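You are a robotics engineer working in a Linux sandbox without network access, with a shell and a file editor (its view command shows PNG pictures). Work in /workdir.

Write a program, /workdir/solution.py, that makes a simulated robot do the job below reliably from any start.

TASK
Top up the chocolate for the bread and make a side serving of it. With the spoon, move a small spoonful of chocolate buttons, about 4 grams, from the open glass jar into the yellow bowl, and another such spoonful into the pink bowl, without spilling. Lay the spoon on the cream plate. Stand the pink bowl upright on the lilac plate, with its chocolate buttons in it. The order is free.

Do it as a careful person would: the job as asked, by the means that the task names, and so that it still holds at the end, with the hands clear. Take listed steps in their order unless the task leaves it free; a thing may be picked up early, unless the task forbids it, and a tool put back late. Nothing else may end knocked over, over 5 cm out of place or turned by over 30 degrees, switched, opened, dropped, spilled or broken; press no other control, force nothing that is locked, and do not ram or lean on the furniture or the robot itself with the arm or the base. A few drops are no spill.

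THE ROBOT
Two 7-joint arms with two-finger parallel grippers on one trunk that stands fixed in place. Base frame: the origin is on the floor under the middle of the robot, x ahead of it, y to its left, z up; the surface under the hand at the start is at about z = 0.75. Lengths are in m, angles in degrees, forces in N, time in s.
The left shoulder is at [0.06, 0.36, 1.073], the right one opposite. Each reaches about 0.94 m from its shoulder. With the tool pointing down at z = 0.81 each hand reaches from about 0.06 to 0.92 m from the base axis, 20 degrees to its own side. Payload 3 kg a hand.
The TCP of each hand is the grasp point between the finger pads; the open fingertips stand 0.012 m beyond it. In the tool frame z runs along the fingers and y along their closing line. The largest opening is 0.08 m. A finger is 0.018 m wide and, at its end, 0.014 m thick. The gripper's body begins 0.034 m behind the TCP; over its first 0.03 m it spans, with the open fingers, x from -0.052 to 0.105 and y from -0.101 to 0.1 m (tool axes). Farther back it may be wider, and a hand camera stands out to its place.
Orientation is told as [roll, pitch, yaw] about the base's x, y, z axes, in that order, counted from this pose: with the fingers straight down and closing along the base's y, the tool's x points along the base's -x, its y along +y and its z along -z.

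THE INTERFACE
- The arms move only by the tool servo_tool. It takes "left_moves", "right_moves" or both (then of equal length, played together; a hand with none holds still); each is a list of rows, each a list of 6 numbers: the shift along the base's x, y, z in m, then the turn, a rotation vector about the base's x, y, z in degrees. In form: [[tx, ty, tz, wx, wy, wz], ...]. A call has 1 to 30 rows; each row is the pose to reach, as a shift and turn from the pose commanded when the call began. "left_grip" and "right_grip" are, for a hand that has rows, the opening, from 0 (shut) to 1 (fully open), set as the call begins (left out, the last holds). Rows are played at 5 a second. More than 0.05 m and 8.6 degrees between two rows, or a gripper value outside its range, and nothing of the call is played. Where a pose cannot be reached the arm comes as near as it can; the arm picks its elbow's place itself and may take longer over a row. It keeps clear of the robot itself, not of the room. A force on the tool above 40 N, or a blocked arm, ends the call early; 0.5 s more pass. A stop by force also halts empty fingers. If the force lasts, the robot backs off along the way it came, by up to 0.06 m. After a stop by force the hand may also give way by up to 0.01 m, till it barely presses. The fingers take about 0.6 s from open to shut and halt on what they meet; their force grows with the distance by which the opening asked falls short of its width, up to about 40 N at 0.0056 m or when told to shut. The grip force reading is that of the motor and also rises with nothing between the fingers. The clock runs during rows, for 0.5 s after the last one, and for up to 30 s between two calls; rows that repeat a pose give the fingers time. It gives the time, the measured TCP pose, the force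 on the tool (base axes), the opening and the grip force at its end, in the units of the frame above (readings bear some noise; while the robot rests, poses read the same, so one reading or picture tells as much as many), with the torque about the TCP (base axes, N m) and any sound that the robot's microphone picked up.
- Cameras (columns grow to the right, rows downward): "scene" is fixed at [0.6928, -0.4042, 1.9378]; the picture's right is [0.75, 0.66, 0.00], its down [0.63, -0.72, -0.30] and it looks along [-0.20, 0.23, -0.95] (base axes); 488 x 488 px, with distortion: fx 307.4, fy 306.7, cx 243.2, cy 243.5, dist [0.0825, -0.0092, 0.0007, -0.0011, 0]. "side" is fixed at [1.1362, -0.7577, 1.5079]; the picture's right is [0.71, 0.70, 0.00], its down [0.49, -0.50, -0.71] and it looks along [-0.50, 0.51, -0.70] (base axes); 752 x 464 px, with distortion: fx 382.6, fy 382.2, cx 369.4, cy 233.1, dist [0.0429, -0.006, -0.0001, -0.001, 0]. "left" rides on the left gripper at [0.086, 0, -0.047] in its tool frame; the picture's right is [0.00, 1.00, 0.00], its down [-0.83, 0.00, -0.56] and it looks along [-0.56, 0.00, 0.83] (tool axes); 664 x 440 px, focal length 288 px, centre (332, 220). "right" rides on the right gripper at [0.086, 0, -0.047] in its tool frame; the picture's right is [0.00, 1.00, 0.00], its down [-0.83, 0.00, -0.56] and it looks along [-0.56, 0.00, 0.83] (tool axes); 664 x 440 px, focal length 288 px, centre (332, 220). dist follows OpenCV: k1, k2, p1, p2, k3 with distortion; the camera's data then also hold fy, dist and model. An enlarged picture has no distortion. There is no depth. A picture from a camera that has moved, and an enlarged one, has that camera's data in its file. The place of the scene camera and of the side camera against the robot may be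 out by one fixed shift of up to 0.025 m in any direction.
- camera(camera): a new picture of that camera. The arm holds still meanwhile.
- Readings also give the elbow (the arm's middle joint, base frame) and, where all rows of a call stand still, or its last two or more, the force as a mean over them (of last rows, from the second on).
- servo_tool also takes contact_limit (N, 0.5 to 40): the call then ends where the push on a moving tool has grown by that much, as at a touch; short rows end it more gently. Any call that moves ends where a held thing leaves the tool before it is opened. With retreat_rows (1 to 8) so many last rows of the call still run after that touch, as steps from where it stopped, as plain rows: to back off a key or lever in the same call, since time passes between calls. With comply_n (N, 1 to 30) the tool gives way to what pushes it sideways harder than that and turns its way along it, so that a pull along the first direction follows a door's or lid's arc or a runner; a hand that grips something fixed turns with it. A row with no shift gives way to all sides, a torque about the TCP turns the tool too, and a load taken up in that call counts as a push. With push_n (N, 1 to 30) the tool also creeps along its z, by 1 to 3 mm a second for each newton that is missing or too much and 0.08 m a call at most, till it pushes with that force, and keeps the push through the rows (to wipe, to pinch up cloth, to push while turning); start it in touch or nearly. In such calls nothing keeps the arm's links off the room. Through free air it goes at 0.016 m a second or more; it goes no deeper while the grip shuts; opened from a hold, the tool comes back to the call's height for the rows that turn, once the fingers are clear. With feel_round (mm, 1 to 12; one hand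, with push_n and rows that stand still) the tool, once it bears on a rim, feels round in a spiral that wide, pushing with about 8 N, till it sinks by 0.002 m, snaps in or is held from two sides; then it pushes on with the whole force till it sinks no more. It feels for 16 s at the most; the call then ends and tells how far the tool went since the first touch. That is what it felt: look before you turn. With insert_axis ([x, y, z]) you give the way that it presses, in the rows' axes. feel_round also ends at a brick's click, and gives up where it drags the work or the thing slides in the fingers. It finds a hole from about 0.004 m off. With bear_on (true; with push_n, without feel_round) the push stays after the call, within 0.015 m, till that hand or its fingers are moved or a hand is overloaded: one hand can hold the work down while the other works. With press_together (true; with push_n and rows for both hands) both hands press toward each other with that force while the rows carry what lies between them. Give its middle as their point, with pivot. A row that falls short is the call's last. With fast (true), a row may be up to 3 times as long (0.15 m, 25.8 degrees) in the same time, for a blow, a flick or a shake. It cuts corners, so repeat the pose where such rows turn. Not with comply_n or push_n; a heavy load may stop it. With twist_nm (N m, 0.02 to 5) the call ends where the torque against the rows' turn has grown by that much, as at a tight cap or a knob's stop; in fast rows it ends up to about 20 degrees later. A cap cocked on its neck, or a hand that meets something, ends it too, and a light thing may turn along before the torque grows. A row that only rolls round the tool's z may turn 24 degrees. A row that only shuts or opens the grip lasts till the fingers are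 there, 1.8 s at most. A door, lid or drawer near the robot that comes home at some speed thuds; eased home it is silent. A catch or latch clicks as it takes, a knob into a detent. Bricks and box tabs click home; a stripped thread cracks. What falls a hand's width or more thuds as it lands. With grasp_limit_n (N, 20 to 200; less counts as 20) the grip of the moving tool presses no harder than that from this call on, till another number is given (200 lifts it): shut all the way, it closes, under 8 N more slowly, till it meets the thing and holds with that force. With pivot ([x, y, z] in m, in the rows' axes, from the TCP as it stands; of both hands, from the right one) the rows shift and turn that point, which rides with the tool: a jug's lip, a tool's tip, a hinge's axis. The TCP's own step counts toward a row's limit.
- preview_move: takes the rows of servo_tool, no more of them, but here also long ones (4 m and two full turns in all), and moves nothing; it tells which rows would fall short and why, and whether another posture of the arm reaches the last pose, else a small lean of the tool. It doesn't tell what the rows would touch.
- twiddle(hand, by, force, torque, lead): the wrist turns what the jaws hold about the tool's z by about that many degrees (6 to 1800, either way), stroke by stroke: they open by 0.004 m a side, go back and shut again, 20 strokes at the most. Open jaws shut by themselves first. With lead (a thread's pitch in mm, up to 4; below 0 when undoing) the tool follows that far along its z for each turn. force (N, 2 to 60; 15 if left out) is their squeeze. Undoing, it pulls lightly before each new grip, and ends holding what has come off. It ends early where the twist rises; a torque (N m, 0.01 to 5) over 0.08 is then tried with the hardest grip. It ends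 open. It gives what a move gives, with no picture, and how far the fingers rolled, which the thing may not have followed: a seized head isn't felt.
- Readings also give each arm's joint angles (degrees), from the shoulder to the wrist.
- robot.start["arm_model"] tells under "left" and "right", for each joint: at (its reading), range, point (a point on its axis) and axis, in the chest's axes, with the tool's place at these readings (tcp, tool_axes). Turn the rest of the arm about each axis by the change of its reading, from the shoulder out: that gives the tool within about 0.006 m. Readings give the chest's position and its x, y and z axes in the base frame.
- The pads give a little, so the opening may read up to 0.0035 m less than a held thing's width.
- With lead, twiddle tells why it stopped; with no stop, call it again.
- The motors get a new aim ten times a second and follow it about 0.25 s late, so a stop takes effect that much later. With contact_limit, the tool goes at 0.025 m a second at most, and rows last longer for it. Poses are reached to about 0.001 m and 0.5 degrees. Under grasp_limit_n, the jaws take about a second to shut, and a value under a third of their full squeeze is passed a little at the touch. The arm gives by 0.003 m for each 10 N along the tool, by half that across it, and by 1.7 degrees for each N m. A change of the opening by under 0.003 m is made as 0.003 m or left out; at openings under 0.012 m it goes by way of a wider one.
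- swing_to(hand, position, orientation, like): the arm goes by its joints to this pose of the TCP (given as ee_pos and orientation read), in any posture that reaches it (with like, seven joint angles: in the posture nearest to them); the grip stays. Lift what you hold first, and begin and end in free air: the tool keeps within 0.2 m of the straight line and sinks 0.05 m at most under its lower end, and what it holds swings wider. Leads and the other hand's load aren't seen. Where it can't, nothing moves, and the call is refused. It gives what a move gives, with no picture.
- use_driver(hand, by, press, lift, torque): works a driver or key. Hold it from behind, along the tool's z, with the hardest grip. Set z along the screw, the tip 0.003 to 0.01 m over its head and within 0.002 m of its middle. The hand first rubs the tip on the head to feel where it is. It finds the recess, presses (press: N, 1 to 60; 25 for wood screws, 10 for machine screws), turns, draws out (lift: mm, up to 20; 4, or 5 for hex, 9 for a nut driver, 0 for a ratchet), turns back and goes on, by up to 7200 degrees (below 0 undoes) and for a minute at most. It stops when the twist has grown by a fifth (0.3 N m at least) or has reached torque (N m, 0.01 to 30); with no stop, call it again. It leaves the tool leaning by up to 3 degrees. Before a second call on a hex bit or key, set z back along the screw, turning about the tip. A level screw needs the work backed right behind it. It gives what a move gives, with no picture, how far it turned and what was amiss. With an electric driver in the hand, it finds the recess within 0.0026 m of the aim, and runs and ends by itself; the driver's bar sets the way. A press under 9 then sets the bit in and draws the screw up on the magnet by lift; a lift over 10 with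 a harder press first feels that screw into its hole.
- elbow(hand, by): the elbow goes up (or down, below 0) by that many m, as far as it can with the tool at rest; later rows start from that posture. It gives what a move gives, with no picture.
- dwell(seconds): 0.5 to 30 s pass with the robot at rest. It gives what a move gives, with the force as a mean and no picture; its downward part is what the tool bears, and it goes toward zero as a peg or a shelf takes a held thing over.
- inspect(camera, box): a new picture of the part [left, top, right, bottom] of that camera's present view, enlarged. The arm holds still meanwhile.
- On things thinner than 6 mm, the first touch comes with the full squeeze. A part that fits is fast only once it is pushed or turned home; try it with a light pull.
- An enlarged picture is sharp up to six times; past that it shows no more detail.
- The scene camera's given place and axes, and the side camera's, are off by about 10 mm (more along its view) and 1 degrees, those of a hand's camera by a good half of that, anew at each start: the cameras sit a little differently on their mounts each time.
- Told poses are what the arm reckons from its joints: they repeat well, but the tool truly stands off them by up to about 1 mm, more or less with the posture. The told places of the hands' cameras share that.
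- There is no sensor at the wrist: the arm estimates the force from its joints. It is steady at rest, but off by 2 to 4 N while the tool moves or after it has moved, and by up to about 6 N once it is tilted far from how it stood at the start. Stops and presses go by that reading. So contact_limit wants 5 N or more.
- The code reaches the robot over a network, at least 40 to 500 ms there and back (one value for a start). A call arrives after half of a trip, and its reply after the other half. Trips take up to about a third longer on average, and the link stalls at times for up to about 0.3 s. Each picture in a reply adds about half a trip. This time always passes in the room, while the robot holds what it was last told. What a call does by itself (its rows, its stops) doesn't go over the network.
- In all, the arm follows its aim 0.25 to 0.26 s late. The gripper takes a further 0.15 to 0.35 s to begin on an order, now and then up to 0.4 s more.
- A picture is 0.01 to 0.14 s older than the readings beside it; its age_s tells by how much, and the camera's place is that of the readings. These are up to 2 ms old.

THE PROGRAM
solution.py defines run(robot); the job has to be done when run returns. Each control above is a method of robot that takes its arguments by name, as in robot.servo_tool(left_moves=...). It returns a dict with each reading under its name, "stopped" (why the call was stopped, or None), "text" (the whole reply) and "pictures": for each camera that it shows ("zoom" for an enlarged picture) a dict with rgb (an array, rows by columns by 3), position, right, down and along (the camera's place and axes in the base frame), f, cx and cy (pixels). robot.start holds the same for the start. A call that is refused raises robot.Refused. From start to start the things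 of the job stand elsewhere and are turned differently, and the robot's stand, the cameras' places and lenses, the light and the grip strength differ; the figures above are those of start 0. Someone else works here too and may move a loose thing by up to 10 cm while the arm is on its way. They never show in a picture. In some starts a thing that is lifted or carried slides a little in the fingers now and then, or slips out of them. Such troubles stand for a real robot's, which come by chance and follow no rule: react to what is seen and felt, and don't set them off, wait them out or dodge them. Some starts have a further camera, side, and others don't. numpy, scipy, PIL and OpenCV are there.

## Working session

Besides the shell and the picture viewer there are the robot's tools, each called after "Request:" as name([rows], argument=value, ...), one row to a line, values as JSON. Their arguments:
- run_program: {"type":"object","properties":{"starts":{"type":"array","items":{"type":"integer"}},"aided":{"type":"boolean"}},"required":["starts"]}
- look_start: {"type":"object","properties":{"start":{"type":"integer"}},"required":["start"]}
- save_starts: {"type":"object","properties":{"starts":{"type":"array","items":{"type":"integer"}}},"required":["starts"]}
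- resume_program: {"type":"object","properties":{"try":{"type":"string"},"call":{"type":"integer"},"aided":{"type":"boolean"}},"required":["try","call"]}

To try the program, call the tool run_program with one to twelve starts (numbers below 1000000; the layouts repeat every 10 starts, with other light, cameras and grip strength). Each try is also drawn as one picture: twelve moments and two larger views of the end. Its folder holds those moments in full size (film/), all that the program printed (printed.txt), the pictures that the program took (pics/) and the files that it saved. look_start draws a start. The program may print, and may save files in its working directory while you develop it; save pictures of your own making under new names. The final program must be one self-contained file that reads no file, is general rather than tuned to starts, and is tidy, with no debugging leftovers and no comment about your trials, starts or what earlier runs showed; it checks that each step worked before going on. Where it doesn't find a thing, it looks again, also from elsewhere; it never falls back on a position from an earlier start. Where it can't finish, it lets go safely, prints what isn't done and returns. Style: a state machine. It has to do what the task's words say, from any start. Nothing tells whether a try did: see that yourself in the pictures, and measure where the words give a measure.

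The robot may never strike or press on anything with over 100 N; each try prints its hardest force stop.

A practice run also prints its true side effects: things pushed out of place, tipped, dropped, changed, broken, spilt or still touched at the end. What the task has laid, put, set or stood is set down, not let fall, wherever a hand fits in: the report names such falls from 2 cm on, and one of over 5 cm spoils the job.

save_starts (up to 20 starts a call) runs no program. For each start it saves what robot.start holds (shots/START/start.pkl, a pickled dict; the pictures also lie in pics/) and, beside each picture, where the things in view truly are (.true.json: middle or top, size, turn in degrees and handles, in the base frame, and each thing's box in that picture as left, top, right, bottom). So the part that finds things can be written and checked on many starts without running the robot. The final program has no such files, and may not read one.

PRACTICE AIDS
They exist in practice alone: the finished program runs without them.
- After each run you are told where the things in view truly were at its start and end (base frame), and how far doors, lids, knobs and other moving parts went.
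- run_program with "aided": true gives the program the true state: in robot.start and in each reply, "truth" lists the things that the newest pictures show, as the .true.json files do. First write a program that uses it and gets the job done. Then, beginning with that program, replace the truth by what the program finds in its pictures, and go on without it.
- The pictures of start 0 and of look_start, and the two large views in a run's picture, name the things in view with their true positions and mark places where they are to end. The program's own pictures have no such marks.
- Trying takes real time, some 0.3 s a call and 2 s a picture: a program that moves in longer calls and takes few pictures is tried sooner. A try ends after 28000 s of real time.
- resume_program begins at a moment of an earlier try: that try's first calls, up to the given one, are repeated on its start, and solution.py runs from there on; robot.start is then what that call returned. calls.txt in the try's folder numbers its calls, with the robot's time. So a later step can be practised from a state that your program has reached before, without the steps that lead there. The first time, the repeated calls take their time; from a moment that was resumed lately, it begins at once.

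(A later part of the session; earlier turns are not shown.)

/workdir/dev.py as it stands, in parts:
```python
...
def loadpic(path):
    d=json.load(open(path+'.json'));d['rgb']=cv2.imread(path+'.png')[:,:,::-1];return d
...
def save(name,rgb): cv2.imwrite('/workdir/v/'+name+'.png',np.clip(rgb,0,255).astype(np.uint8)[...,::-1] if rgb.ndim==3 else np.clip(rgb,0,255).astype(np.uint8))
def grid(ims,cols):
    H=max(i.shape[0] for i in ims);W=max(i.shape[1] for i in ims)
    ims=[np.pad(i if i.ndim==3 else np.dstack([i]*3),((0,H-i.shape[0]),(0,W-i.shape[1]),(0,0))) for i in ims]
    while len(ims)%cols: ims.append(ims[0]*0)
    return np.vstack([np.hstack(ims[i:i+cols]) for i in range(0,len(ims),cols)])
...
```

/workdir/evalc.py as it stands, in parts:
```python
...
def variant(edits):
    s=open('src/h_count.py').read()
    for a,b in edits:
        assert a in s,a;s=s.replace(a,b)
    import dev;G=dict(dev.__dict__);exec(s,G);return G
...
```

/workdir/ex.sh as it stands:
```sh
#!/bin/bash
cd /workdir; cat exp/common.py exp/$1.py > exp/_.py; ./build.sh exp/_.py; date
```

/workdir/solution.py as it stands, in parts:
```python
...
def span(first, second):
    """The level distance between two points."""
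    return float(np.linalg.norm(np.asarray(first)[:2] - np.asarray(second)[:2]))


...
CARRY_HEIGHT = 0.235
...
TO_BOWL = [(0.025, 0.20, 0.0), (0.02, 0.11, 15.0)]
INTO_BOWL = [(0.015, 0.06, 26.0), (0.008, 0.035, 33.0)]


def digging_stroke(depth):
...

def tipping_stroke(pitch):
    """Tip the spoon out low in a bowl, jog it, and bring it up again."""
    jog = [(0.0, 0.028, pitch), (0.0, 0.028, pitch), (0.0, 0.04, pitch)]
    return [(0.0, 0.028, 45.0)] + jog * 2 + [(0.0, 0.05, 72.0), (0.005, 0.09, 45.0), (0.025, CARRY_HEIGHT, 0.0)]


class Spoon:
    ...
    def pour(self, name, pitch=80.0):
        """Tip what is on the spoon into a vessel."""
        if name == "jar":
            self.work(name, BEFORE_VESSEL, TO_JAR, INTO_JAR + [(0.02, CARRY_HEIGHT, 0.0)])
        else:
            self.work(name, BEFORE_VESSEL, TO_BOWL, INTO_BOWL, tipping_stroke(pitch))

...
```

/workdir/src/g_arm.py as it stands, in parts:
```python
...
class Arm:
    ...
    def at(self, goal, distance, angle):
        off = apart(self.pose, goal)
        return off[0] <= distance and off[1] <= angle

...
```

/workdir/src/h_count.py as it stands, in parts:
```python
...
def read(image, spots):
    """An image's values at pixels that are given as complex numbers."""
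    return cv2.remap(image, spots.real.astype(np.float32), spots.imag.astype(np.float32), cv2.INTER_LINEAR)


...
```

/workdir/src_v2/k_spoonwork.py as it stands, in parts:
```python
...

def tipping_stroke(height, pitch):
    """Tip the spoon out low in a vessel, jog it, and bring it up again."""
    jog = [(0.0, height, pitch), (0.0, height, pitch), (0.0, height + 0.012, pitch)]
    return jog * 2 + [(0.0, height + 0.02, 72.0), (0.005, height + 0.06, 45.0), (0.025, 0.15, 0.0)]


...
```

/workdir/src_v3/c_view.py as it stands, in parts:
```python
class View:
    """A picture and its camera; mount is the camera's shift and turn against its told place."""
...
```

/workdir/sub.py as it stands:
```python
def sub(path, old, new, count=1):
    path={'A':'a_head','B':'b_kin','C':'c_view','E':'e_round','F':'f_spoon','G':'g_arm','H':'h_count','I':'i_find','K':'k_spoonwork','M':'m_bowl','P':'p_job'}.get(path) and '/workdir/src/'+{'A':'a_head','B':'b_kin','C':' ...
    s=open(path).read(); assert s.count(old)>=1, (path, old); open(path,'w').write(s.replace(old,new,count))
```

View /workdir/v/a.png

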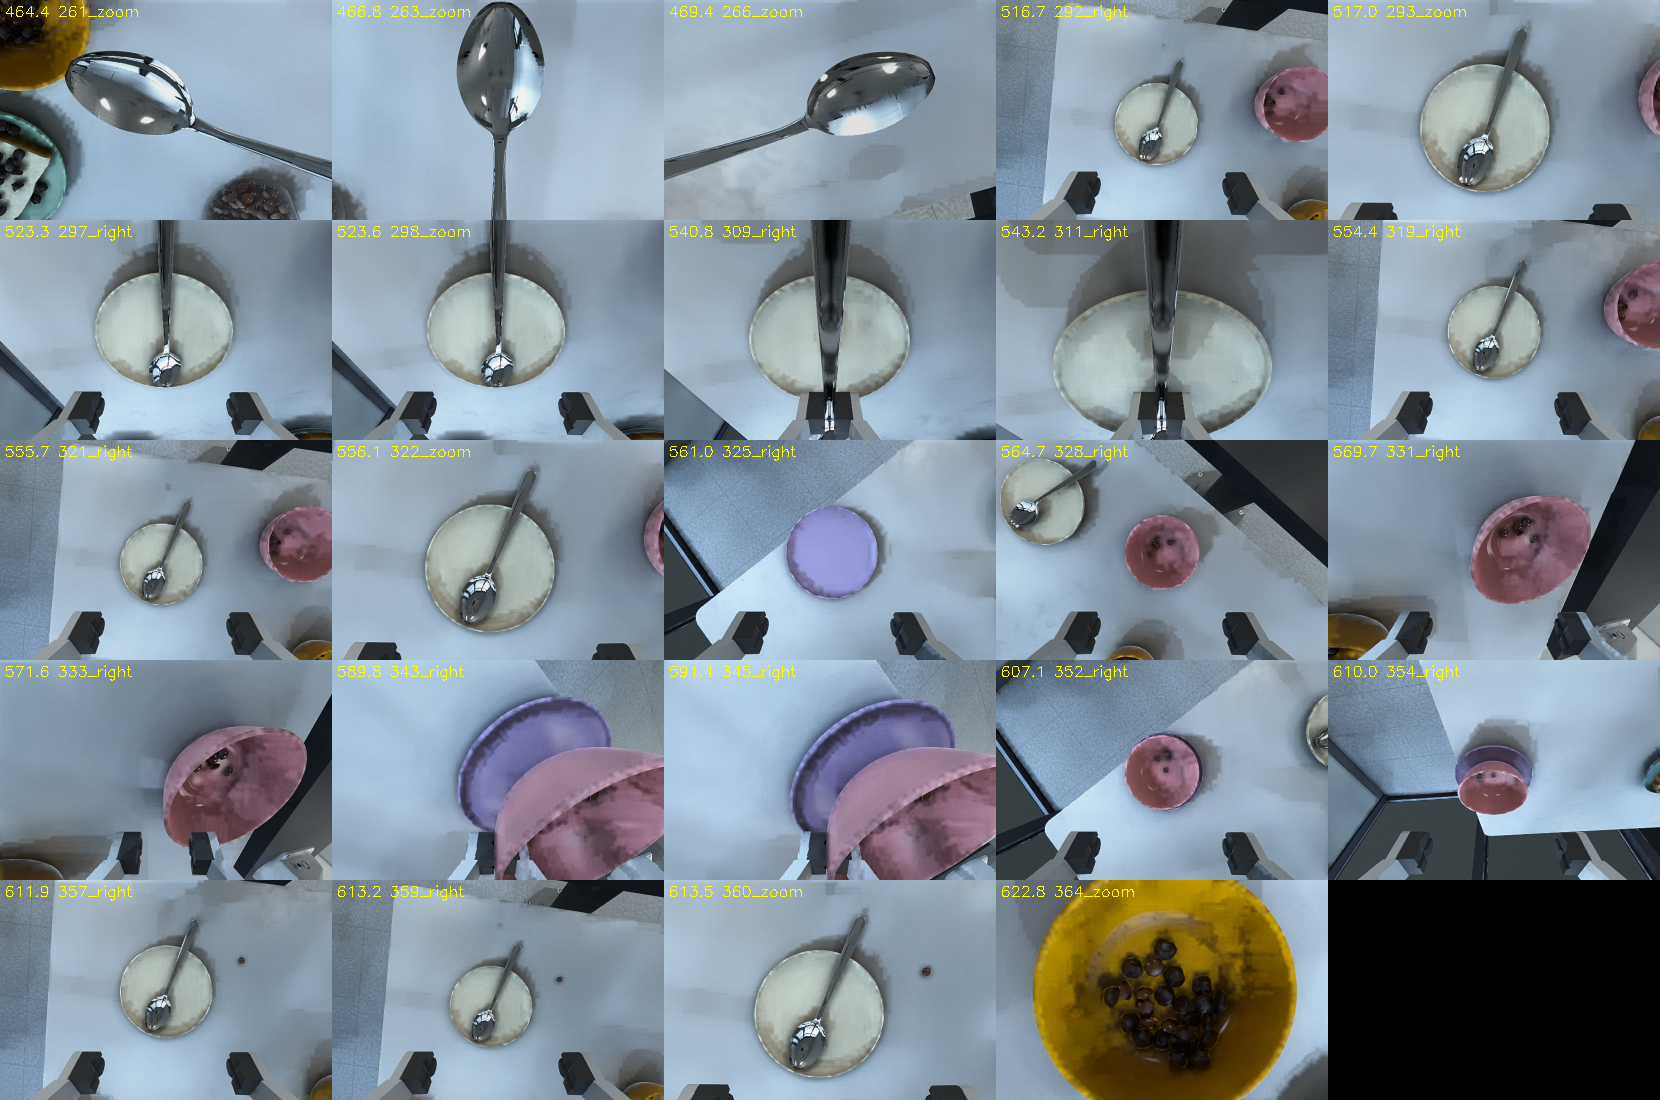

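```bash
cd /workdir && python - <<'E'
from dev import *
P='runs/022_start115/pics/'
def crop(n,x,y,r):
    im=cv2.imread(P+n+'.png')[...,::-1];im=np.pad(im,((r,r),(r,r),(0,0)))[y:y+2*r,x:x+2*r];im=cv2.resize(im,(400,400),interpolation=cv2.INTER_CUBIC);im=(255*(im/255)**.6).astype(np.uint8).copy();cv2.putText(im,n,(4,16),0,.5,(255,255,0),1);return im
save('a',grid([crop('321_right',590,210,80),crop('328_right',332,225,80),crop('331_right',400,200,90),crop('333_right',450,220,100),crop('343_right',520,300,120),crop('352_right',335,222,80),crop('357_right',480,160,60),crop('360_zoom',525,180,60)],4))
for n in('357_right','359_right'):
    v=View(loadpic(P+n));print(n,[k for k in dir(v) if not k.startswith('_')])
    u=np.array({'357_right':(482,161),'359_right':(454,199)}[n]);d=v.axes@np.r_[(u-v.middle)/v.focal,1];print(v.at+d*(.753-v.at[2])/d[2])
E
awk '$2>=560 && $2<=606' runs/022_start115/calls.txt | tr '\n' ';'; ls runs/022_start115
```

```text
357_right ['at', 'at_height', 'axes', 'clear', 'focal', 'hide', 'metres_per_pixel', 'middle', 'mount', 'project', 'rays', 'relative', 'rgb', 'sample', 'shows', 'size', 'table_colour', 'tints', 'told_at', 'told_axes', 'white']
[ 0.3969 -0.1907  0.753 ]
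359_right ['at', 'at_height', 'axes', 'clear', 'focal', 'hide', 'metres_per_pixel', 'middle', 'mount', 'project', 'rays', 'relative', 'rgb', 'sample', 'shows', 'size', 'table_colour', 'tints', 'told_at', 'told_axes', 'white']
[ 0.3976 -0.1903  0.753 ]
279 560.1 s swing_to;280 560.9 s servo_tool;281 561.0 s camera;282 562.0 s servo_tool;283 564.6 s swing_to;284 564.7 s camera;285 568.4 s swing_to;286 569.6 s servo_tool;287 569.7 s camera;288 571.5 s servo_tool;289 571.6 s camera;290 574.5 s servo_tool;291 576.7 s servo_tool;292 578.3 s servo_tool;293 579.9 s servo_tool;294 581.0 s servo_tool;295 585.0 s servo_tool;296 588.9 s servo_tool;297 589.7 s servo_tool;298 589.8 s camera;299 591.4 s servo_tool;300 591.4 s camera;301 597.0 s servo_tool;302 598.1 s servo_tool;303 599.9 s servo_tool;304 602.0 s servo_tool;305 604.2 s servo_tool;calls.txt
data.pkl
end.png
film
film.png
log.txt
pics
printed.txt
solution.py
```

View /workdir/v/a.png

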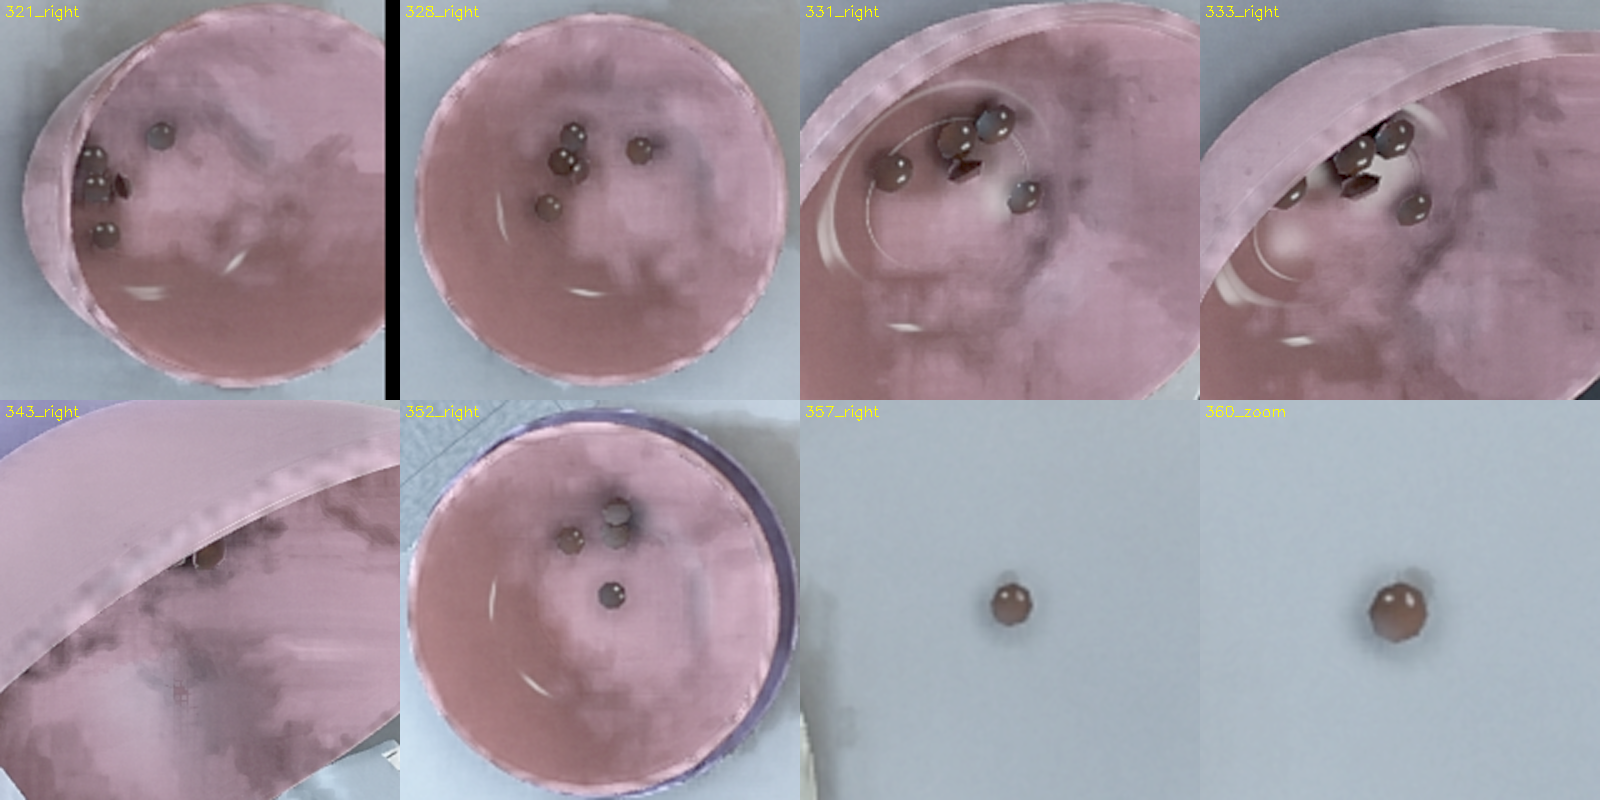

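```bash
cd /workdir && cat src/b_kin.py src/c_view.py src/e_round.py src/f_spoon.py src/z_run.py
```

```text
class Chain:
    """The kinematics of one arm, for choosing postures and checking ways beforehand."""

    def __init__(self, model, chest):
        self.zero = np.array(model["at"], float)
        self.low, self.high = np.array(model["range"], float).T
        self.points = np.array(model["point"], float) + chest
        self.axes = np.array(model["axis"], float)
        self.axes /= np.linalg.norm(self.axes, axis=1)[:, None]
        self.tool = pose(np.array(model["tcp"]) + chest,
                         Rotation.from_matrix(np.array(model["tool_axes"]).T).as_matrix())
        self.shoulder = self.points[0]
        self.easy = (self.low + self.high) / 2
        self.easy[1] = 15.0

    def forward(self, joints):
        """The tool's pose, and each joint's point and axis."""
        spin, shift = np.eye(3), np.zeros(3)
        points, axes = np.empty((7, 3)), np.empty((7, 3))
        for k, angle in enumerate(np.radians(joints - self.zero)):
            points[k], axes[k] = spin @ self.points[k] + shift, spin @ self.axes[k]
            spin = spin @ cv2.Rodrigues(self.axes[k] * angle)[0]
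            shift = points[k] - spin @ self.points[k]
        return pose(shift, spin) @ self.tool, points, axes

    def solve(self, goal, joints, relax=0.0, rounds=40):
        """Joint angles near the given ones that reach the goal, or None; relax eases the posture."""
        joints = np.array(joints, float)
        for k in range(rounds):
            tool, points, axes = self.forward(joints)
            error = np.r_[goal[:3, 3] - tool[:3, 3], 0.3 * cv2.Rodrigues(goal[:3, :3] @ tool[:3, :3].T)[0].ravel()]
            easing = relax if k < rounds - 10 else 0.0
            if np.linalg.norm(error) < 3e-4 and not easing:
                return joints
            jacobian = np.r_[np.cross(axes, tool[:3, 3] - points).T, 0.3 * axes.T]
            inverse = jacobian.T @ np.linalg.inv(jacobian @ jacobian.T + 1e-4 * np.eye(6))
            step = inverse @ error
            if easing:
                off = (joints - self.easy) / (self.high - self.low) * 2
                pull = -(0.3 * off * [1, 0, 3, 0, 1, 1, 1] + off ** 7)
                step += easing * (pull - inverse @ (jacobian @ pull))
            step = np.degrees(step)
            joints = np.clip(joints + step * min(1.0, 20.0 / max(np.abs(step).max(), 1e-9)), self.low, self.high)
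        return None

    def room(self, joints):
        """Degrees left to the nearest joint limit, or to the stretched elbow."""
        return float(min((joints - self.low).min(), (self.high - joints).min(), joints[3] - 32.0))

    def posture(self, goal):
        """The easiest elbow-up posture at the goal, or None."""
        if np.linalg.norm(goal[:3, 3] - 0.21 * goal[:3, 2] - self.shoulder) > 0.81:
            return None
        azimuth = bearing(goal[:3, 3] - self.shoulder)
        yaw = bearing(goal[:3, 1]) - 90 - azimuth
        sense = np.sign(self.axes[0, 2]), np.sign(self.forward(self.easy)[2][6] @ -self.forward(self.easy)[0][:3, 2])
        best = None
        for wrist in (wrap(sense[1] * yaw - self.easy[6]) + self.easy[6], self.easy[6] - 100, self.easy[6] + 100):
            seed = np.clip([sense[0] * azimuth, 15, 0, 115, 0, 70, wrist], self.low + 5, self.high - 5)
            joints = self.solve(goal, seed, relax=0.5)
            if joints is not None and self.forward(joints)[1][3, 2] > self.shoulder[2] + 0.08:
                if best is None or self.room(joints) > self.room(best) + 3:
                    best = joints
                if self.room(best) > 25:
                    break
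        return best

    def follow(self, joints, way):
        """The postures on a way that is followed from the given one, or None where it can't be."""
        postures = []
        for goal in way:
            joints = self.solve(goal, joints, rounds=12)
            if joints is None:
                return None
            postures.append(joints)
        return postures


class View:
    """A picture and its camera; mount is the camera's shift and turn against its told place."""

    def __init__(self, picture, mount=None, white=None):
        self.rgb = np.ascontiguousarray(picture["rgb"]).astype(np.uint8)
        self.told_at = np.array(picture["position"], float)
        self.told_axes = Rotation.from_matrix(np.c_[picture["right"], picture["down"], picture["along"]]).as_matrix()
        self.focal = np.array([picture["f"], picture.get("fy", picture["f"])], float)
        self.middle = np.array([picture["cx"], picture["cy"]], float)
        if np.any(picture.get("dist", 0.0)):
            lens = np.array([[self.focal[0], 0, self.middle[0]], [0, self.focal[1], self.middle[1]], [0, 0, 1]])
            self.rgb = cv2.undistort(self.rgb, lens, np.array(picture["dist"], float))
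        self.size = np.array(self.rgb.shape[1::-1])
        self.mount(np.zeros(6) if mount is None else mount)
        self.clear = np.ones(self.rgb.shape[:2], np.uint8)
        self.white = self.table_colour(white)

    def mount(self, offset):
        self.at = self.told_at + self.told_axes @ offset[:3]
        self.axes = self.told_axes @ cv2.Rodrigues(np.array(offset[3:], float))[0]

    def project(self, points):
        local = (np.asarray(points, float) - self.at) @ self.axes
        return local[..., :2] / np.maximum(local[..., 2:], 1e-3) * self.focal + self.middle

    def rays(self, pixels):
        plane = (np.asarray(pixels, float) - self.middle) / self.focal
        return np.concatenate([plane, np.ones(plane.shape[:-1] + (1,))], -1) @ self.axes.T

    def at_height(self, pixels, z):
        rays = self.rays(pixels)
        return self.at + rays * (z - self.at[2]) / rays[..., 2:]

    def shows(self, pixels, border=2):
        return np.all((pixels >= border) & (pixels <= self.size - 1 - border), axis=-1)

    def sample(self, image, points):
        """The image's values where the points (a 2-d array of them) are seen, and which are in it."""
        pixels = self.project(points).astype(np.float32)
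        values = cv2.remap(image, pixels[..., 0], pixels[..., 1], cv2.INTER_LINEAR, borderMode=cv2.BORDER_REPLICATE)
        clear = cv2.remap(self.clear, pixels[..., 0], pixels[..., 1], cv2.INTER_NEAREST)
        return values, self.shows(pixels) & (clear > 0)

    def metres_per_pixel(self, point):
        return float((np.asarray(point) - self.at) @ self.axes[:, 2] / self.focal[0])

    def hide(self, corners):
        """Leave out the part of the picture that a convex body covers."""
        corners = np.asarray(corners)
        corners = corners[(corners - self.at) @ self.axes[:, 2] > 0.01]
        if len(corners) > 2:
            outline = cv2.convexHull(np.clip(self.project(corners), -2e4, 2e4).astype(np.int32))
            cv2.fillConvexPoly(self.clear, outline, 0)

    def table_colour(self, hint):
        """The bare table's colour in this picture; hint is its colour in another of this camera."""
        if hint is None:
            x, y = np.meshgrid(np.arange(0.36, 0.95, 0.01), np.arange(-0.48, 0.6, 0.01))
            colours, seen = self.sample(self.rgb, np.dstack([x, y, np.full_like(x, NOMINAL_TABLE)]))
            hint = np.median(colours[seen] if seen.sum() > 200 else self.rgb.reshape(-1, 3), axis=0)
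        colours = self.rgb[::4, ::4].reshape(-1, 3) + 6.0
        hue = np.log(colours[:, ::2] / colours[:, 1:2]) - np.log((hint[::2] + 6.0) / (hint[1] + 6.0))
        alike = (np.abs(hue).max(axis=1) < 0.05) & (colours[:, 1] > 0.55 * hint[1])
        return np.median(colours[alike], axis=0) - 6.0 if alike.mean() > 0.05 else hint

    def tints(self, blur=1.0):
        """Brightness, redness and blueness against the table, as logarithms."""
        logs = np.log((cv2.GaussianBlur(self.rgb.astype(np.float32), (0, 0), blur) + 6) / np.float32(self.white + 6))
        return logs[..., 1], logs[..., 0] - logs[..., 1], logs[..., 2] - logs[..., 1]

    def relative(self):
        return self.rgb / np.float32(self.white)


def level_grid(low, high, cell, z):
    """Points of a level grid, x along the rows and y along the columns."""
    x, y = np.meshgrid(np.arange(low[0], high[0], cell), np.arange(low[1], high[1], cell), indexing="ij")
    return np.dstack([x, y, np.full_like(x, z)])


def box_corners(low, high):
    return np.array([[x, y, z] for x in (low[0], high[0]) for y in (low[1], high[1]) for z in (low[2], high[2])])


def disc(radius):
    span = np.arange(-int(radius), int(radius) + 1)
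    return (np.hypot(span[:, None], span) <= radius).astype(np.uint8)


# A round thing: the radius and height of its rim, the radius and height of its coloured part, the
# slope of the view up to which the rim is its outline, and the mix of colours that sets it off.
Kind = namedtuple("Kind", "radius height patch patch_height slope mix")
KINDS = {
    "jar": Kind(0.0460, 0.1090, 0.034, 0.025, 9.0, (0.33, 0.33, 0.33)),
    "yellow bowl": Kind(0.0603, 0.0480, 0.056, 0.040, 0.35, (1.0, 0.0, -1.0)),
    "pink bowl": Kind(0.0603, 0.0480, 0.056, 0.040, 0.35, (1.0, -1.0, 0.0)),
    "cream plate": Kind(0.0744, 0.0175, 0.070, 0.015, 1.0, (0.0, 1.2, -1.0)),
    "lilac plate": Kind(0.0744, 0.0175, 0.070, 0.015, 1.0, (0.0, -1.0, 1.0)),
}
JAR_WALL = 0.003
PLATE_FLOOR = 0.0105
# The upper side of the dishes: distances from the axis, and the heights there.
SECTIONS = {"plate": ([0.055, 0.071, 0.0744], [PLATE_FLOOR, 0.019, 0.018]),
            "bowl": ([0.025, 0.045, 0.057, 0.0603], [0.005, 0.018, 0.05, 0.05])}
WORK_LOW, WORK_HIGH = np.array([0.14, -0.70]), np.array([1.14, 0.74])
Rim = namedtuple("Rim", "centre radius support pixels view")


def colour_mask(view, name):
    bright, red, blue = view.tints()
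    if name == "yellow bowl":
        return (red > 0.24) & (blue < -0.75)
    if name == "cream plate":
        return (blue < -0.07) & (blue > -0.27) & (red > -0.02) & (red < 0.14) & (bright > -0.22)
    if name == "lilac plate":
        return (red + blue > 0.22) & (blue > 0.07) & (red > 0.0) & (red < 0.34) & (bright > -1.8)
    pink = (red > 0.28) & (blue > -0.16) & (bright > -1.1)
    if name == "pink bowl":
        return pink
    return (red > 0.05) & (blue > -0.38) & (blue < 0.03) & (bright < -0.75) & ~pink


def round_scores(view, name, table, low, high):
    """Places on a grid, a score up to 1 for a round thing's colours there, and how much of it would be seen."""
    kind, cell = KINDS[name], 0.004
    points = level_grid(np.asarray(low)[:2] - 0.1, np.asarray(high)[:2] + 0.1, cell, table + kind.patch_height)
    share, seen = view.sample(colour_mask(view, name).astype(np.float32), points)
    seen = seen.astype(np.float32)
    inner = disc(kind.patch / cell).astype(np.float32)
    outer = disc(kind.radius / cell + 7).astype(np.float32)
    outer -= np.pad(disc(kind.radius / cell + 2), 5)

    def mean(values, kernel):
        return cv2.filter2D(values, -1, kernel / kernel.sum(), borderType=cv2.BORDER_CONSTANT)

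    score = mean(share * seen, inner) / (0.25 + 0.75 * mean(seen, inner)) - mean(share * seen, outer)
    return points.reshape(-1, 3) - UP * kind.patch_height, score.ravel(), mean(seen, inner).ravel()


def spot_round(view, name, table, low=WORK_LOW, high=WORK_HIGH, avoid=()):
    """The likeliest rough place of a round thing by its colour, away from places to avoid, and its score."""
    places, scores, _ = round_scores(view, name, table, low, high)
    for centre in avoid:
        scores[np.linalg.norm(places - centre, axis=1) < 0.06] = 0.0
    return places[scores.argmax()], float(scores.max())


def has_moved(view, name, centre):
    """Whether a view, which may show only a part of the place, speaks against a round thing standing there."""
    places, scores, seen = round_scores(view, name, centre[2], centre - 0.04, centre + 0.04)
    near = np.linalg.norm(places - centre, axis=1) < 0.012
    most = seen[near].mean() / (0.25 + 0.75 * seen[near].mean())
    return scores.max() > scores[near].max() + 0.15 or (most > 0.3 and scores[near].max() < 0.2 * most)


def fit_circle(points, centre, radius):
    def misfit(guess):
        return np.r_[np.linalg.norm(points - guess[:2], axis=1) - guess[2], 0.3 * (guess[2] - radius)]

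    fit = least_squares(misfit, np.r_[centre, radius], loss="cauchy", f_scale=4e-4, x_scale=1e-3)
    return fit.x[:2], fit.x[2], np.abs(fit.fun[:-1])


def trace_rim(view, name, near, reach=0.012, spread=0.0):
    """The rim of a round thing that stands within reach of near; spread is the doubt about its size."""
    kind = KINDS[name]
    z = near[2] + kind.height
    fine = max(0.0005, 0.8 * view.metres_per_pixel(np.r_[near[:2], z]))
    cell, half = 0.0004, kind.radius + reach + spread + 0.008
    points = level_grid(near[:2] - half, near[:2] + half, cell, z)
    image = view.relative() @ np.float32(kind.mix)
    image = cv2.GaussianBlur(image, (0, 0), max(0.5, 0.5 * cell / view.metres_per_pixel(points[0, 0])))
    patch, seen = view.sample(image, points)
    seen = ndimage.minimum_filter(seen, 7)
    slopes = np.dstack([ndimage.gaussian_filter(patch, fine / cell, order=order) for order in ((1, 0), (0, 1))])
    slopes *= seen[..., None] * fine / cell
    slopes_soft = slopes / (np.linalg.norm(slopes, axis=2, keepdims=True) + (0.004 if name == "jar" else 0.01))
    angles = np.linspace(0, 2 * np.pi, 120, endpoint=False)
    outward = np.c_[np.cos(angles), np.sin(angles)]
    to_camera = view.at - np.r_[near[:2], z]
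    outward = outward[(outward @ to_camera[:2] - kind.radius) / to_camera[2] < kind.slope]

    def edge(field, centres, radii, order):
        """How much of a rim's edge there is at the radii from the centres, in each direction."""
        def fall(offset):
            at = centres[..., None, :] + outward * (radii[..., None, None] + offset)
            at = np.moveaxis((at - points[0, 0, :2]) / cell, -1, 0)
            return -sum(ndimage.map_coordinates(field[..., k], at, order=order) * outward[:, k] for k in (0, 1))
        if name == "jar":
            return np.sqrt(np.abs(fall(-JAR_WALL / 2) * fall(JAR_WALL / 2)))
        return fall(0.0)

    steps = np.arange(-reach, reach + 1e-6, 0.0008 if name == "jar" else 0.001)
    centres = near[:2] + np.dstack(np.meshgrid(steps, steps, indexing="ij")).reshape(-1, 2)
    radii = kind.radius + np.linspace(-spread, spread, 1 + 2 * int(np.ceil(spread / 0.0009)))
    scores = np.array([edge(slopes_soft, centres, np.array(radius), 0).mean(axis=1) for radius in radii])
    which, where = np.unravel_index(np.argmax(scores), scores.shape)
    centre, radius = centres[where], radii[which]
    for window in (0.0022, 0.0014):
        offsets = np.linspace(-window, window, 29)
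        profile = edge(slopes, centre, radius + offsets, 1)
        peak = profile.argmax(axis=0)
        strong = (peak > 0) & (peak < len(offsets) - 1) & (profile.max(axis=0) > (0.002 if name == "jar" else 0.006))
        if strong.sum() < 15:
            return Rim(np.r_[centre, near[2]], radius, 0.0, None, view)
        found = centre + outward[strong] * (radius + offsets[peak[strong]])[:, None]
        centre, radius, misfit = fit_circle(found, centre, radius)
    good = misfit < max(0.0005 if name == "jar" else 0.0009, 0.6 * fine)
    pixels = view.project(np.c_[found[good], np.full(good.sum(), z)])
    return Rim(np.r_[centre, near[2]], radius, good.sum() / len(angles), pixels, view)


def fit_mount(rims, name, centre):
    """The camera's offset and the thing's place that fit rims seen from several poses, and the misfit."""
    kind = KINDS[name]

    def misfits(guess):
        parts = []
        for rim in rims:
            rim.view.mount(guess[:6])
            points = rim.view.at_height(rim.pixels, guess[8] + kind.height)
            parts.append((np.linalg.norm(points[:, :2] - guess[6:8], axis=1) - kind.radius) / np.sqrt(len(points)))
        return parts

    def cost(guess):
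        doubts = np.r_[guess[:3] / 0.006, guess[3:6] / 0.012, (guess[8] - NOMINAL_TABLE) / 0.002]
        return np.concatenate([part / 0.0004 for part in misfits(guess)] + [doubts])

    guess = least_squares(cost, np.r_[np.zeros(6), centre], x_scale=1e-3).x
    return guess[:6], guess[6:], max(np.linalg.norm(part) for part in misfits(guess))


# The spoon as it lies on a table, x from its middle towards the tip: x, half width and height of its
# edge, and the height of its underside, in mm.
SPOON_SHAPE = np.array([
    [-94.5, 0.0, 2.0, 1.0], [-93.0, 3.3, 1.9, 0.9], [-90.0, 5.2, 1.7, 0.6], [-85.0, 5.8, 1.4, 0.3],
    [-75.0, 5.7, 1.5, 0.3], [-65.0, 5.5, 2.3, 1.2], [-55.0, 5.2, 3.4, 2.3], [-45.0, 4.8, 5.0, 3.9],
    [-25.0, 4.0, 8.6, 7.5], [-5.0, 3.2, 12.6, 11.5], [15.0, 2.4, 16.3, 15.2], [25.0, 2.5, 17.0, 15.9],
    [32.0, 3.0, 16.2, 15.0], [35.5, 4.5, 15.3, 13.0], [38.5, 10.2, 14.6, 9.5], [44.5, 15.4, 13.8, 5.0],
    [52.0, 18.4, 13.0, 1.8], [61.0, 19.6, 12.3, 0.1], [70.0, 18.7, 11.9, 0.2], [78.5, 15.8, 11.7, 2.2],
    [86.0, 11.8, 11.7, 5.2], [92.0, 6.9, 11.9, 8.8], [94.3, 3.4, 12.0, 10.8], [94.6, 0.0, 12.0, 11.2]]) / 1000
SPOON_TIP = np.array([0.0946, 0.0, 0.012])
SPOON_HOLLOW = np.array([0.065, 0.0, 0.008])
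SPOON_BALANCE = 0.015


def spoon_outline(count=140):
    """Points round the spoon's edge and the directions along it."""
    half = SPOON_SHAPE[:, :3]
    ring = np.r_[half, half[-2::-1] * [1, -1, 1]]
    run = np.r_[0, np.cumsum(np.linalg.norm(np.diff(ring, axis=0), axis=1))]

    def at(lengths):
        return np.column_stack([np.interp(lengths % run[-1], run, ring[:, k]) for k in range(3)])

    lengths = np.linspace(0, run[-1], count, endpoint=False)
    along = at(lengths + 0.0015) - at(lengths - 0.0015)
    return at(lengths), along / np.linalg.norm(along, axis=1)[:, None]


OUTLINE, OUTLINE_ALONG = spoon_outline()
OUTLINE_OUT = np.cross(UP, OUTLINE_ALONG)
SPOON_POINTS = OUTLINE[::6]


def spoon_section(along):
    """The spoon's half width, the height of its edge and that of its underside at places along it."""
    return [np.interp(along, SPOON_SHAPE[:, 0], SPOON_SHAPE[:, k]) for k in (1, 2, 3)]


def edge_field(image, blur, faint):
    """The squared directions of an image's edges (xx, xy, yy), each edge counting up to 1."""
    image = cv2.GaussianBlur(image.astype(np.float32), (0, 0), blur)
    across, down = (cv2.Sobel(image, -1, *order, ksize=3) * blur / 8 for order in ((1, 0), (0, 1)))
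    return np.dstack([across * across, across * down, down * down]) / (across ** 2 + down ** 2 + faint ** 2)[..., None]


def spot_spoon(view, table, low=WORK_LOW, high=WORK_HIGH):
    """The likeliest rough pose of the spoon, as a glinting grey shape on a plain ground, and a score up to 1."""
    cell = 0.002
    points = level_grid(np.asarray(low)[:2] - 0.12, np.asarray(high)[:2] + 0.12, cell, table + 0.010)
    tints, seen = view.sample(np.dstack(view.tints(0.6)), points)
    bright = tints[..., 0]
    ground = cv2.medianBlur(np.clip(bright * 60 + 180, 0, 255).astype(np.uint8), 41) / 60.0 - 3.0
    marked = np.clip((np.abs(bright - ground) - 0.2) / 0.25, 0, 1).astype(np.float32) * seen
    marked = cv2.morphologyEx(marked, cv2.MORPH_CLOSE, disc(2))
    metal = marked * (np.abs(tints[..., 1]) < 0.3) * (np.abs(tints[..., 2]) < 0.35) * (ground > -0.8)
    stem = cv2.GaussianBlur(cv2.dilate(metal, disc(1)), (0, 0), 1.0)
    around = cv2.GaussianBlur(np.maximum(marked, 0.3 * ~seen).astype(np.float32), (0, 0), 1.0)
    filled = cv2.filter2D(metal, -1, disc(8) / np.float32(disc(8).sum()))
    starts = np.argwhere((filled > 0.3) & (filled > cv2.dilate(filled, disc(4)) - 0.12))
    starts = starts[np.argsort(-filled[tuple(starts.T)])[:3000]]
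    handle = np.c_[np.linspace(-0.155, -0.035, 15), np.zeros(15), np.zeros(15)]
    ring = np.array([flat(angle) * [0.044, 0.033, 0] for angle in range(-140, 141, 20)])
    beside = np.r_[handle + [0, 0.018, 0], handle - [0, 0.018, 0], [[-0.175, 0, 0], [-0.185, 0, 0]] * 3]

    def read(image, offsets):
        at = starts[:, None] + np.round(offsets[:, :2] / cell).astype(int)
        return image[np.clip(at[..., 0], 0, image.shape[0] - 1), np.clip(at[..., 1], 0, image.shape[1] - 1)].mean(axis=1)

    best = 0.0, None
    for heading in range(0, 360, 3) if len(starts) else ():
        axes = turn("z", heading)
        score = np.minimum(filled[tuple(starts.T)] - read(around, ring @ axes.T), 0.7) / 0.7
        score = np.maximum(score, 0) * (read(stem, handle @ axes.T) - read(around, beside @ axes.T))
        if score.max() > best[0]:
            hollow = np.r_[points[tuple(starts[score.argmax()])][:2], table]
            best = float(score.max()), pose(hollow - axes[:, 0] * SPOON_HOLLOW[0], axes)
    return best[1], best[0]


def fit_spoon(views, frame, spread, pivot=np.zeros(3), part=None):
    """The spoon's pose that best lays its outline on the edges in the views, and a score up to 1.

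    spread is the doubt about the frame: three shifts in m and three turns in degrees about the pivot,
    all in the spoon's axes. part picks the points of the outline that count.
    """
    part = np.ones(len(OUTLINE), bool) if part is None else part
    spread, random = np.asarray(spread, float), np.random.default_rng(0)
    weight, fields = 1 + 3 * OUTLINE_OUT[part, 0] ** 2, []
    for view in views:
        scale = view.metres_per_pixel(place(frame, OUTLINE[part].mean(axis=0)))
        field = edge_field(view.tints(0.5)[0], max(0.6, 0.0002 / scale), 0.09) * view.clear[..., None]
        fields.append((view, scale, field))

    def frames(guesses):
        spins = Rotation.from_rotvec(guesses[:, 3:] * spread[3:], degrees=True).as_matrix()
        shifts = guesses[:, :3] * spread[:3] + pivot - spins @ pivot
        return place(frame, shifts), frame[:3, :3] @ spins

    def scores(guesses, blurred, width):
        shifts, spins = frames(guesses)
        total, counted = 0.0, 0.0
        for view, field in blurred:
            def spots(points):
                return view.project(points[part] @ spins.transpose(0, 2, 1) + shifts[:, None]).astype(np.float32)

            def read(pixels):
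                return cv2.remap(field, pixels[..., 0], pixels[..., 1], cv2.INTER_LINEAR)

            on = spots(OUTLINE)
            along = spots(OUTLINE + 0.001 * OUTLINE_ALONG) - on
            along /= np.linalg.norm(along, axis=-1, keepdims=True) + 1e-9
            edge, beside = read(on), read(spots(OUTLINE + (0.0016 + 2 * width) * OUTLINE_OUT))
            fit = ((edge[..., 2] - edge[..., 0]) * (along[..., 0] ** 2 - along[..., 1] ** 2)
                   - 4 * edge[..., 1] * along[..., 0] * along[..., 1])
            total = total + (fit - 0.7 * (beside[..., 0] + beside[..., 2])) @ weight
            counted += view.sample(view.clear, place(frame, OUTLINE[part])[None])[1][0] @ weight
        return total / max(counted, 0.5 * weight.sum())

    middle, scatter = np.zeros(6), np.eye(6)
    for width, tries, rounds in ((0.002, 1500, 3), (0.0008, 500, 4), (0.0003, 300, 6)):
        blurred = [(view, cv2.GaussianBlur(field, (0, 0), max(0.4, width / scale))) for view, scale, field in fields]
        for _ in range(rounds):
            guesses = middle + random.standard_normal((tries, 6)) @ np.linalg.cholesky(scatter + 1e-5 * np.eye(6)).T
            merit = scores(guesses, blurred, width) - 0.002 * (guesses ** 2).sum(axis=1)
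            elite = guesses[np.argsort(merit)[-30:]]
            middle, scatter = elite.mean(axis=0), 1.5 * np.cov(elite.T) + 0.1 * scatter
    shifts, spins = frames(middle[None])
    return pose(shifts[0], spins[0]), float(scores(middle[None], blurred, width)[0])


def run(robot):
    Job(robot).run()
```

```bash
cd /workdir && python - <<'E'
from sub import sub
import re
sub('K','''def tipping_stroke(pitch):
    """Tip the spoon out low in a bowl, jog it, and bring it up again."""
    jog = [(0.0, 0.028, pitch), (0.0, 0.028, pitch), (0.0, 0.04, pitch)]
    return [(0.0, 0.028, 45.0)] + jog * 2 + [(0.0, 0.05, 72.0), (0.005, 0.09, 45.0), (0.025, CARRY_HEIGHT, 0.0)]''','''def tipping_stroke(height, pitch):
    """Tip the spoon out low in a bowl, jog it, and bring it up again."""
    jog = [(0.0, height, pitch), (0.0, height, pitch), (0.0, height + 0.012, pitch)]
    return ([(0.002, height + 0.004, 38.0), (0.0, height, 45.0)] + jog * 2
            + [(0.0, 0.05, 72.0), (0.005, 0.09, 45.0), (0.025, CARRY_HEIGHT, 0.0)])''')
sub('K','''INTO_BOWL = [(0.015, 0.06, 26.0), (0.008, 0.035, 33.0)]
''','''INTO_BOWL = [(0.015, 0.06, 26.0), (0.008, 0.035, 33.0)]
TIPPING_HEIGHTS = {"yellow bowl": 0.027, "pink bowl": 0.014}
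''')
sub('K','tipping_stroke(pitch))','tipping_stroke(TIPPING_HEIGHTS[name], pitch))')
s=open('src/h_count.py').read();s=re.sub(r'\bread\(','values_at(',s);open('src/h_count.py','w').write(s)
sub('C','''    span = np.arange(-int(radius), int(radius) + 1)
    return (np.hypot(span[:, None], span) <= radius)''','''    steps = np.arange(-int(radius), int(radius) + 1)
    return (np.hypot(steps[:, None], steps) <= radius)''')
E
./build.sh; python - <<'E'
import re,ast
s=open('/workdir/solution.py').read();t=ast.parse(s)
names=set()
for n in ast.walk(t):
    if isinstance(n,(ast.FunctionDef,ast.ClassDef)): names.add(n.name)
    if isinstance(n,ast.Name) and isinstance(n.ctx,ast.Store): names.add(n.id)
    if isinstance(n,ast.Attribute) and isinstance(n.ctx,ast.Store): names.add(n.attr)
    if isinstance(n,ast.alias): names.add(n.asname or n.name)
    if isinstance(n,ast.arg): names.add(n.arg)
print([n for n in names if len(re.findall(r'\b'+n+r'\b',s))<2])
print([(i+1,len(l)) for i,l in enumerate(s.split('\n')) if len(l)>125], len(s.split('\n')))
E
./ex.sh full
```

```text
[]
[(762, 126), (818, 128), (961, 139), (1048, 126), (1119, 130), (1120, 134), (1122, 134), (1361, 129), (1375, 130), (1600, 130), (1822, 127)] 1931
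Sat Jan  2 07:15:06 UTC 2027
```

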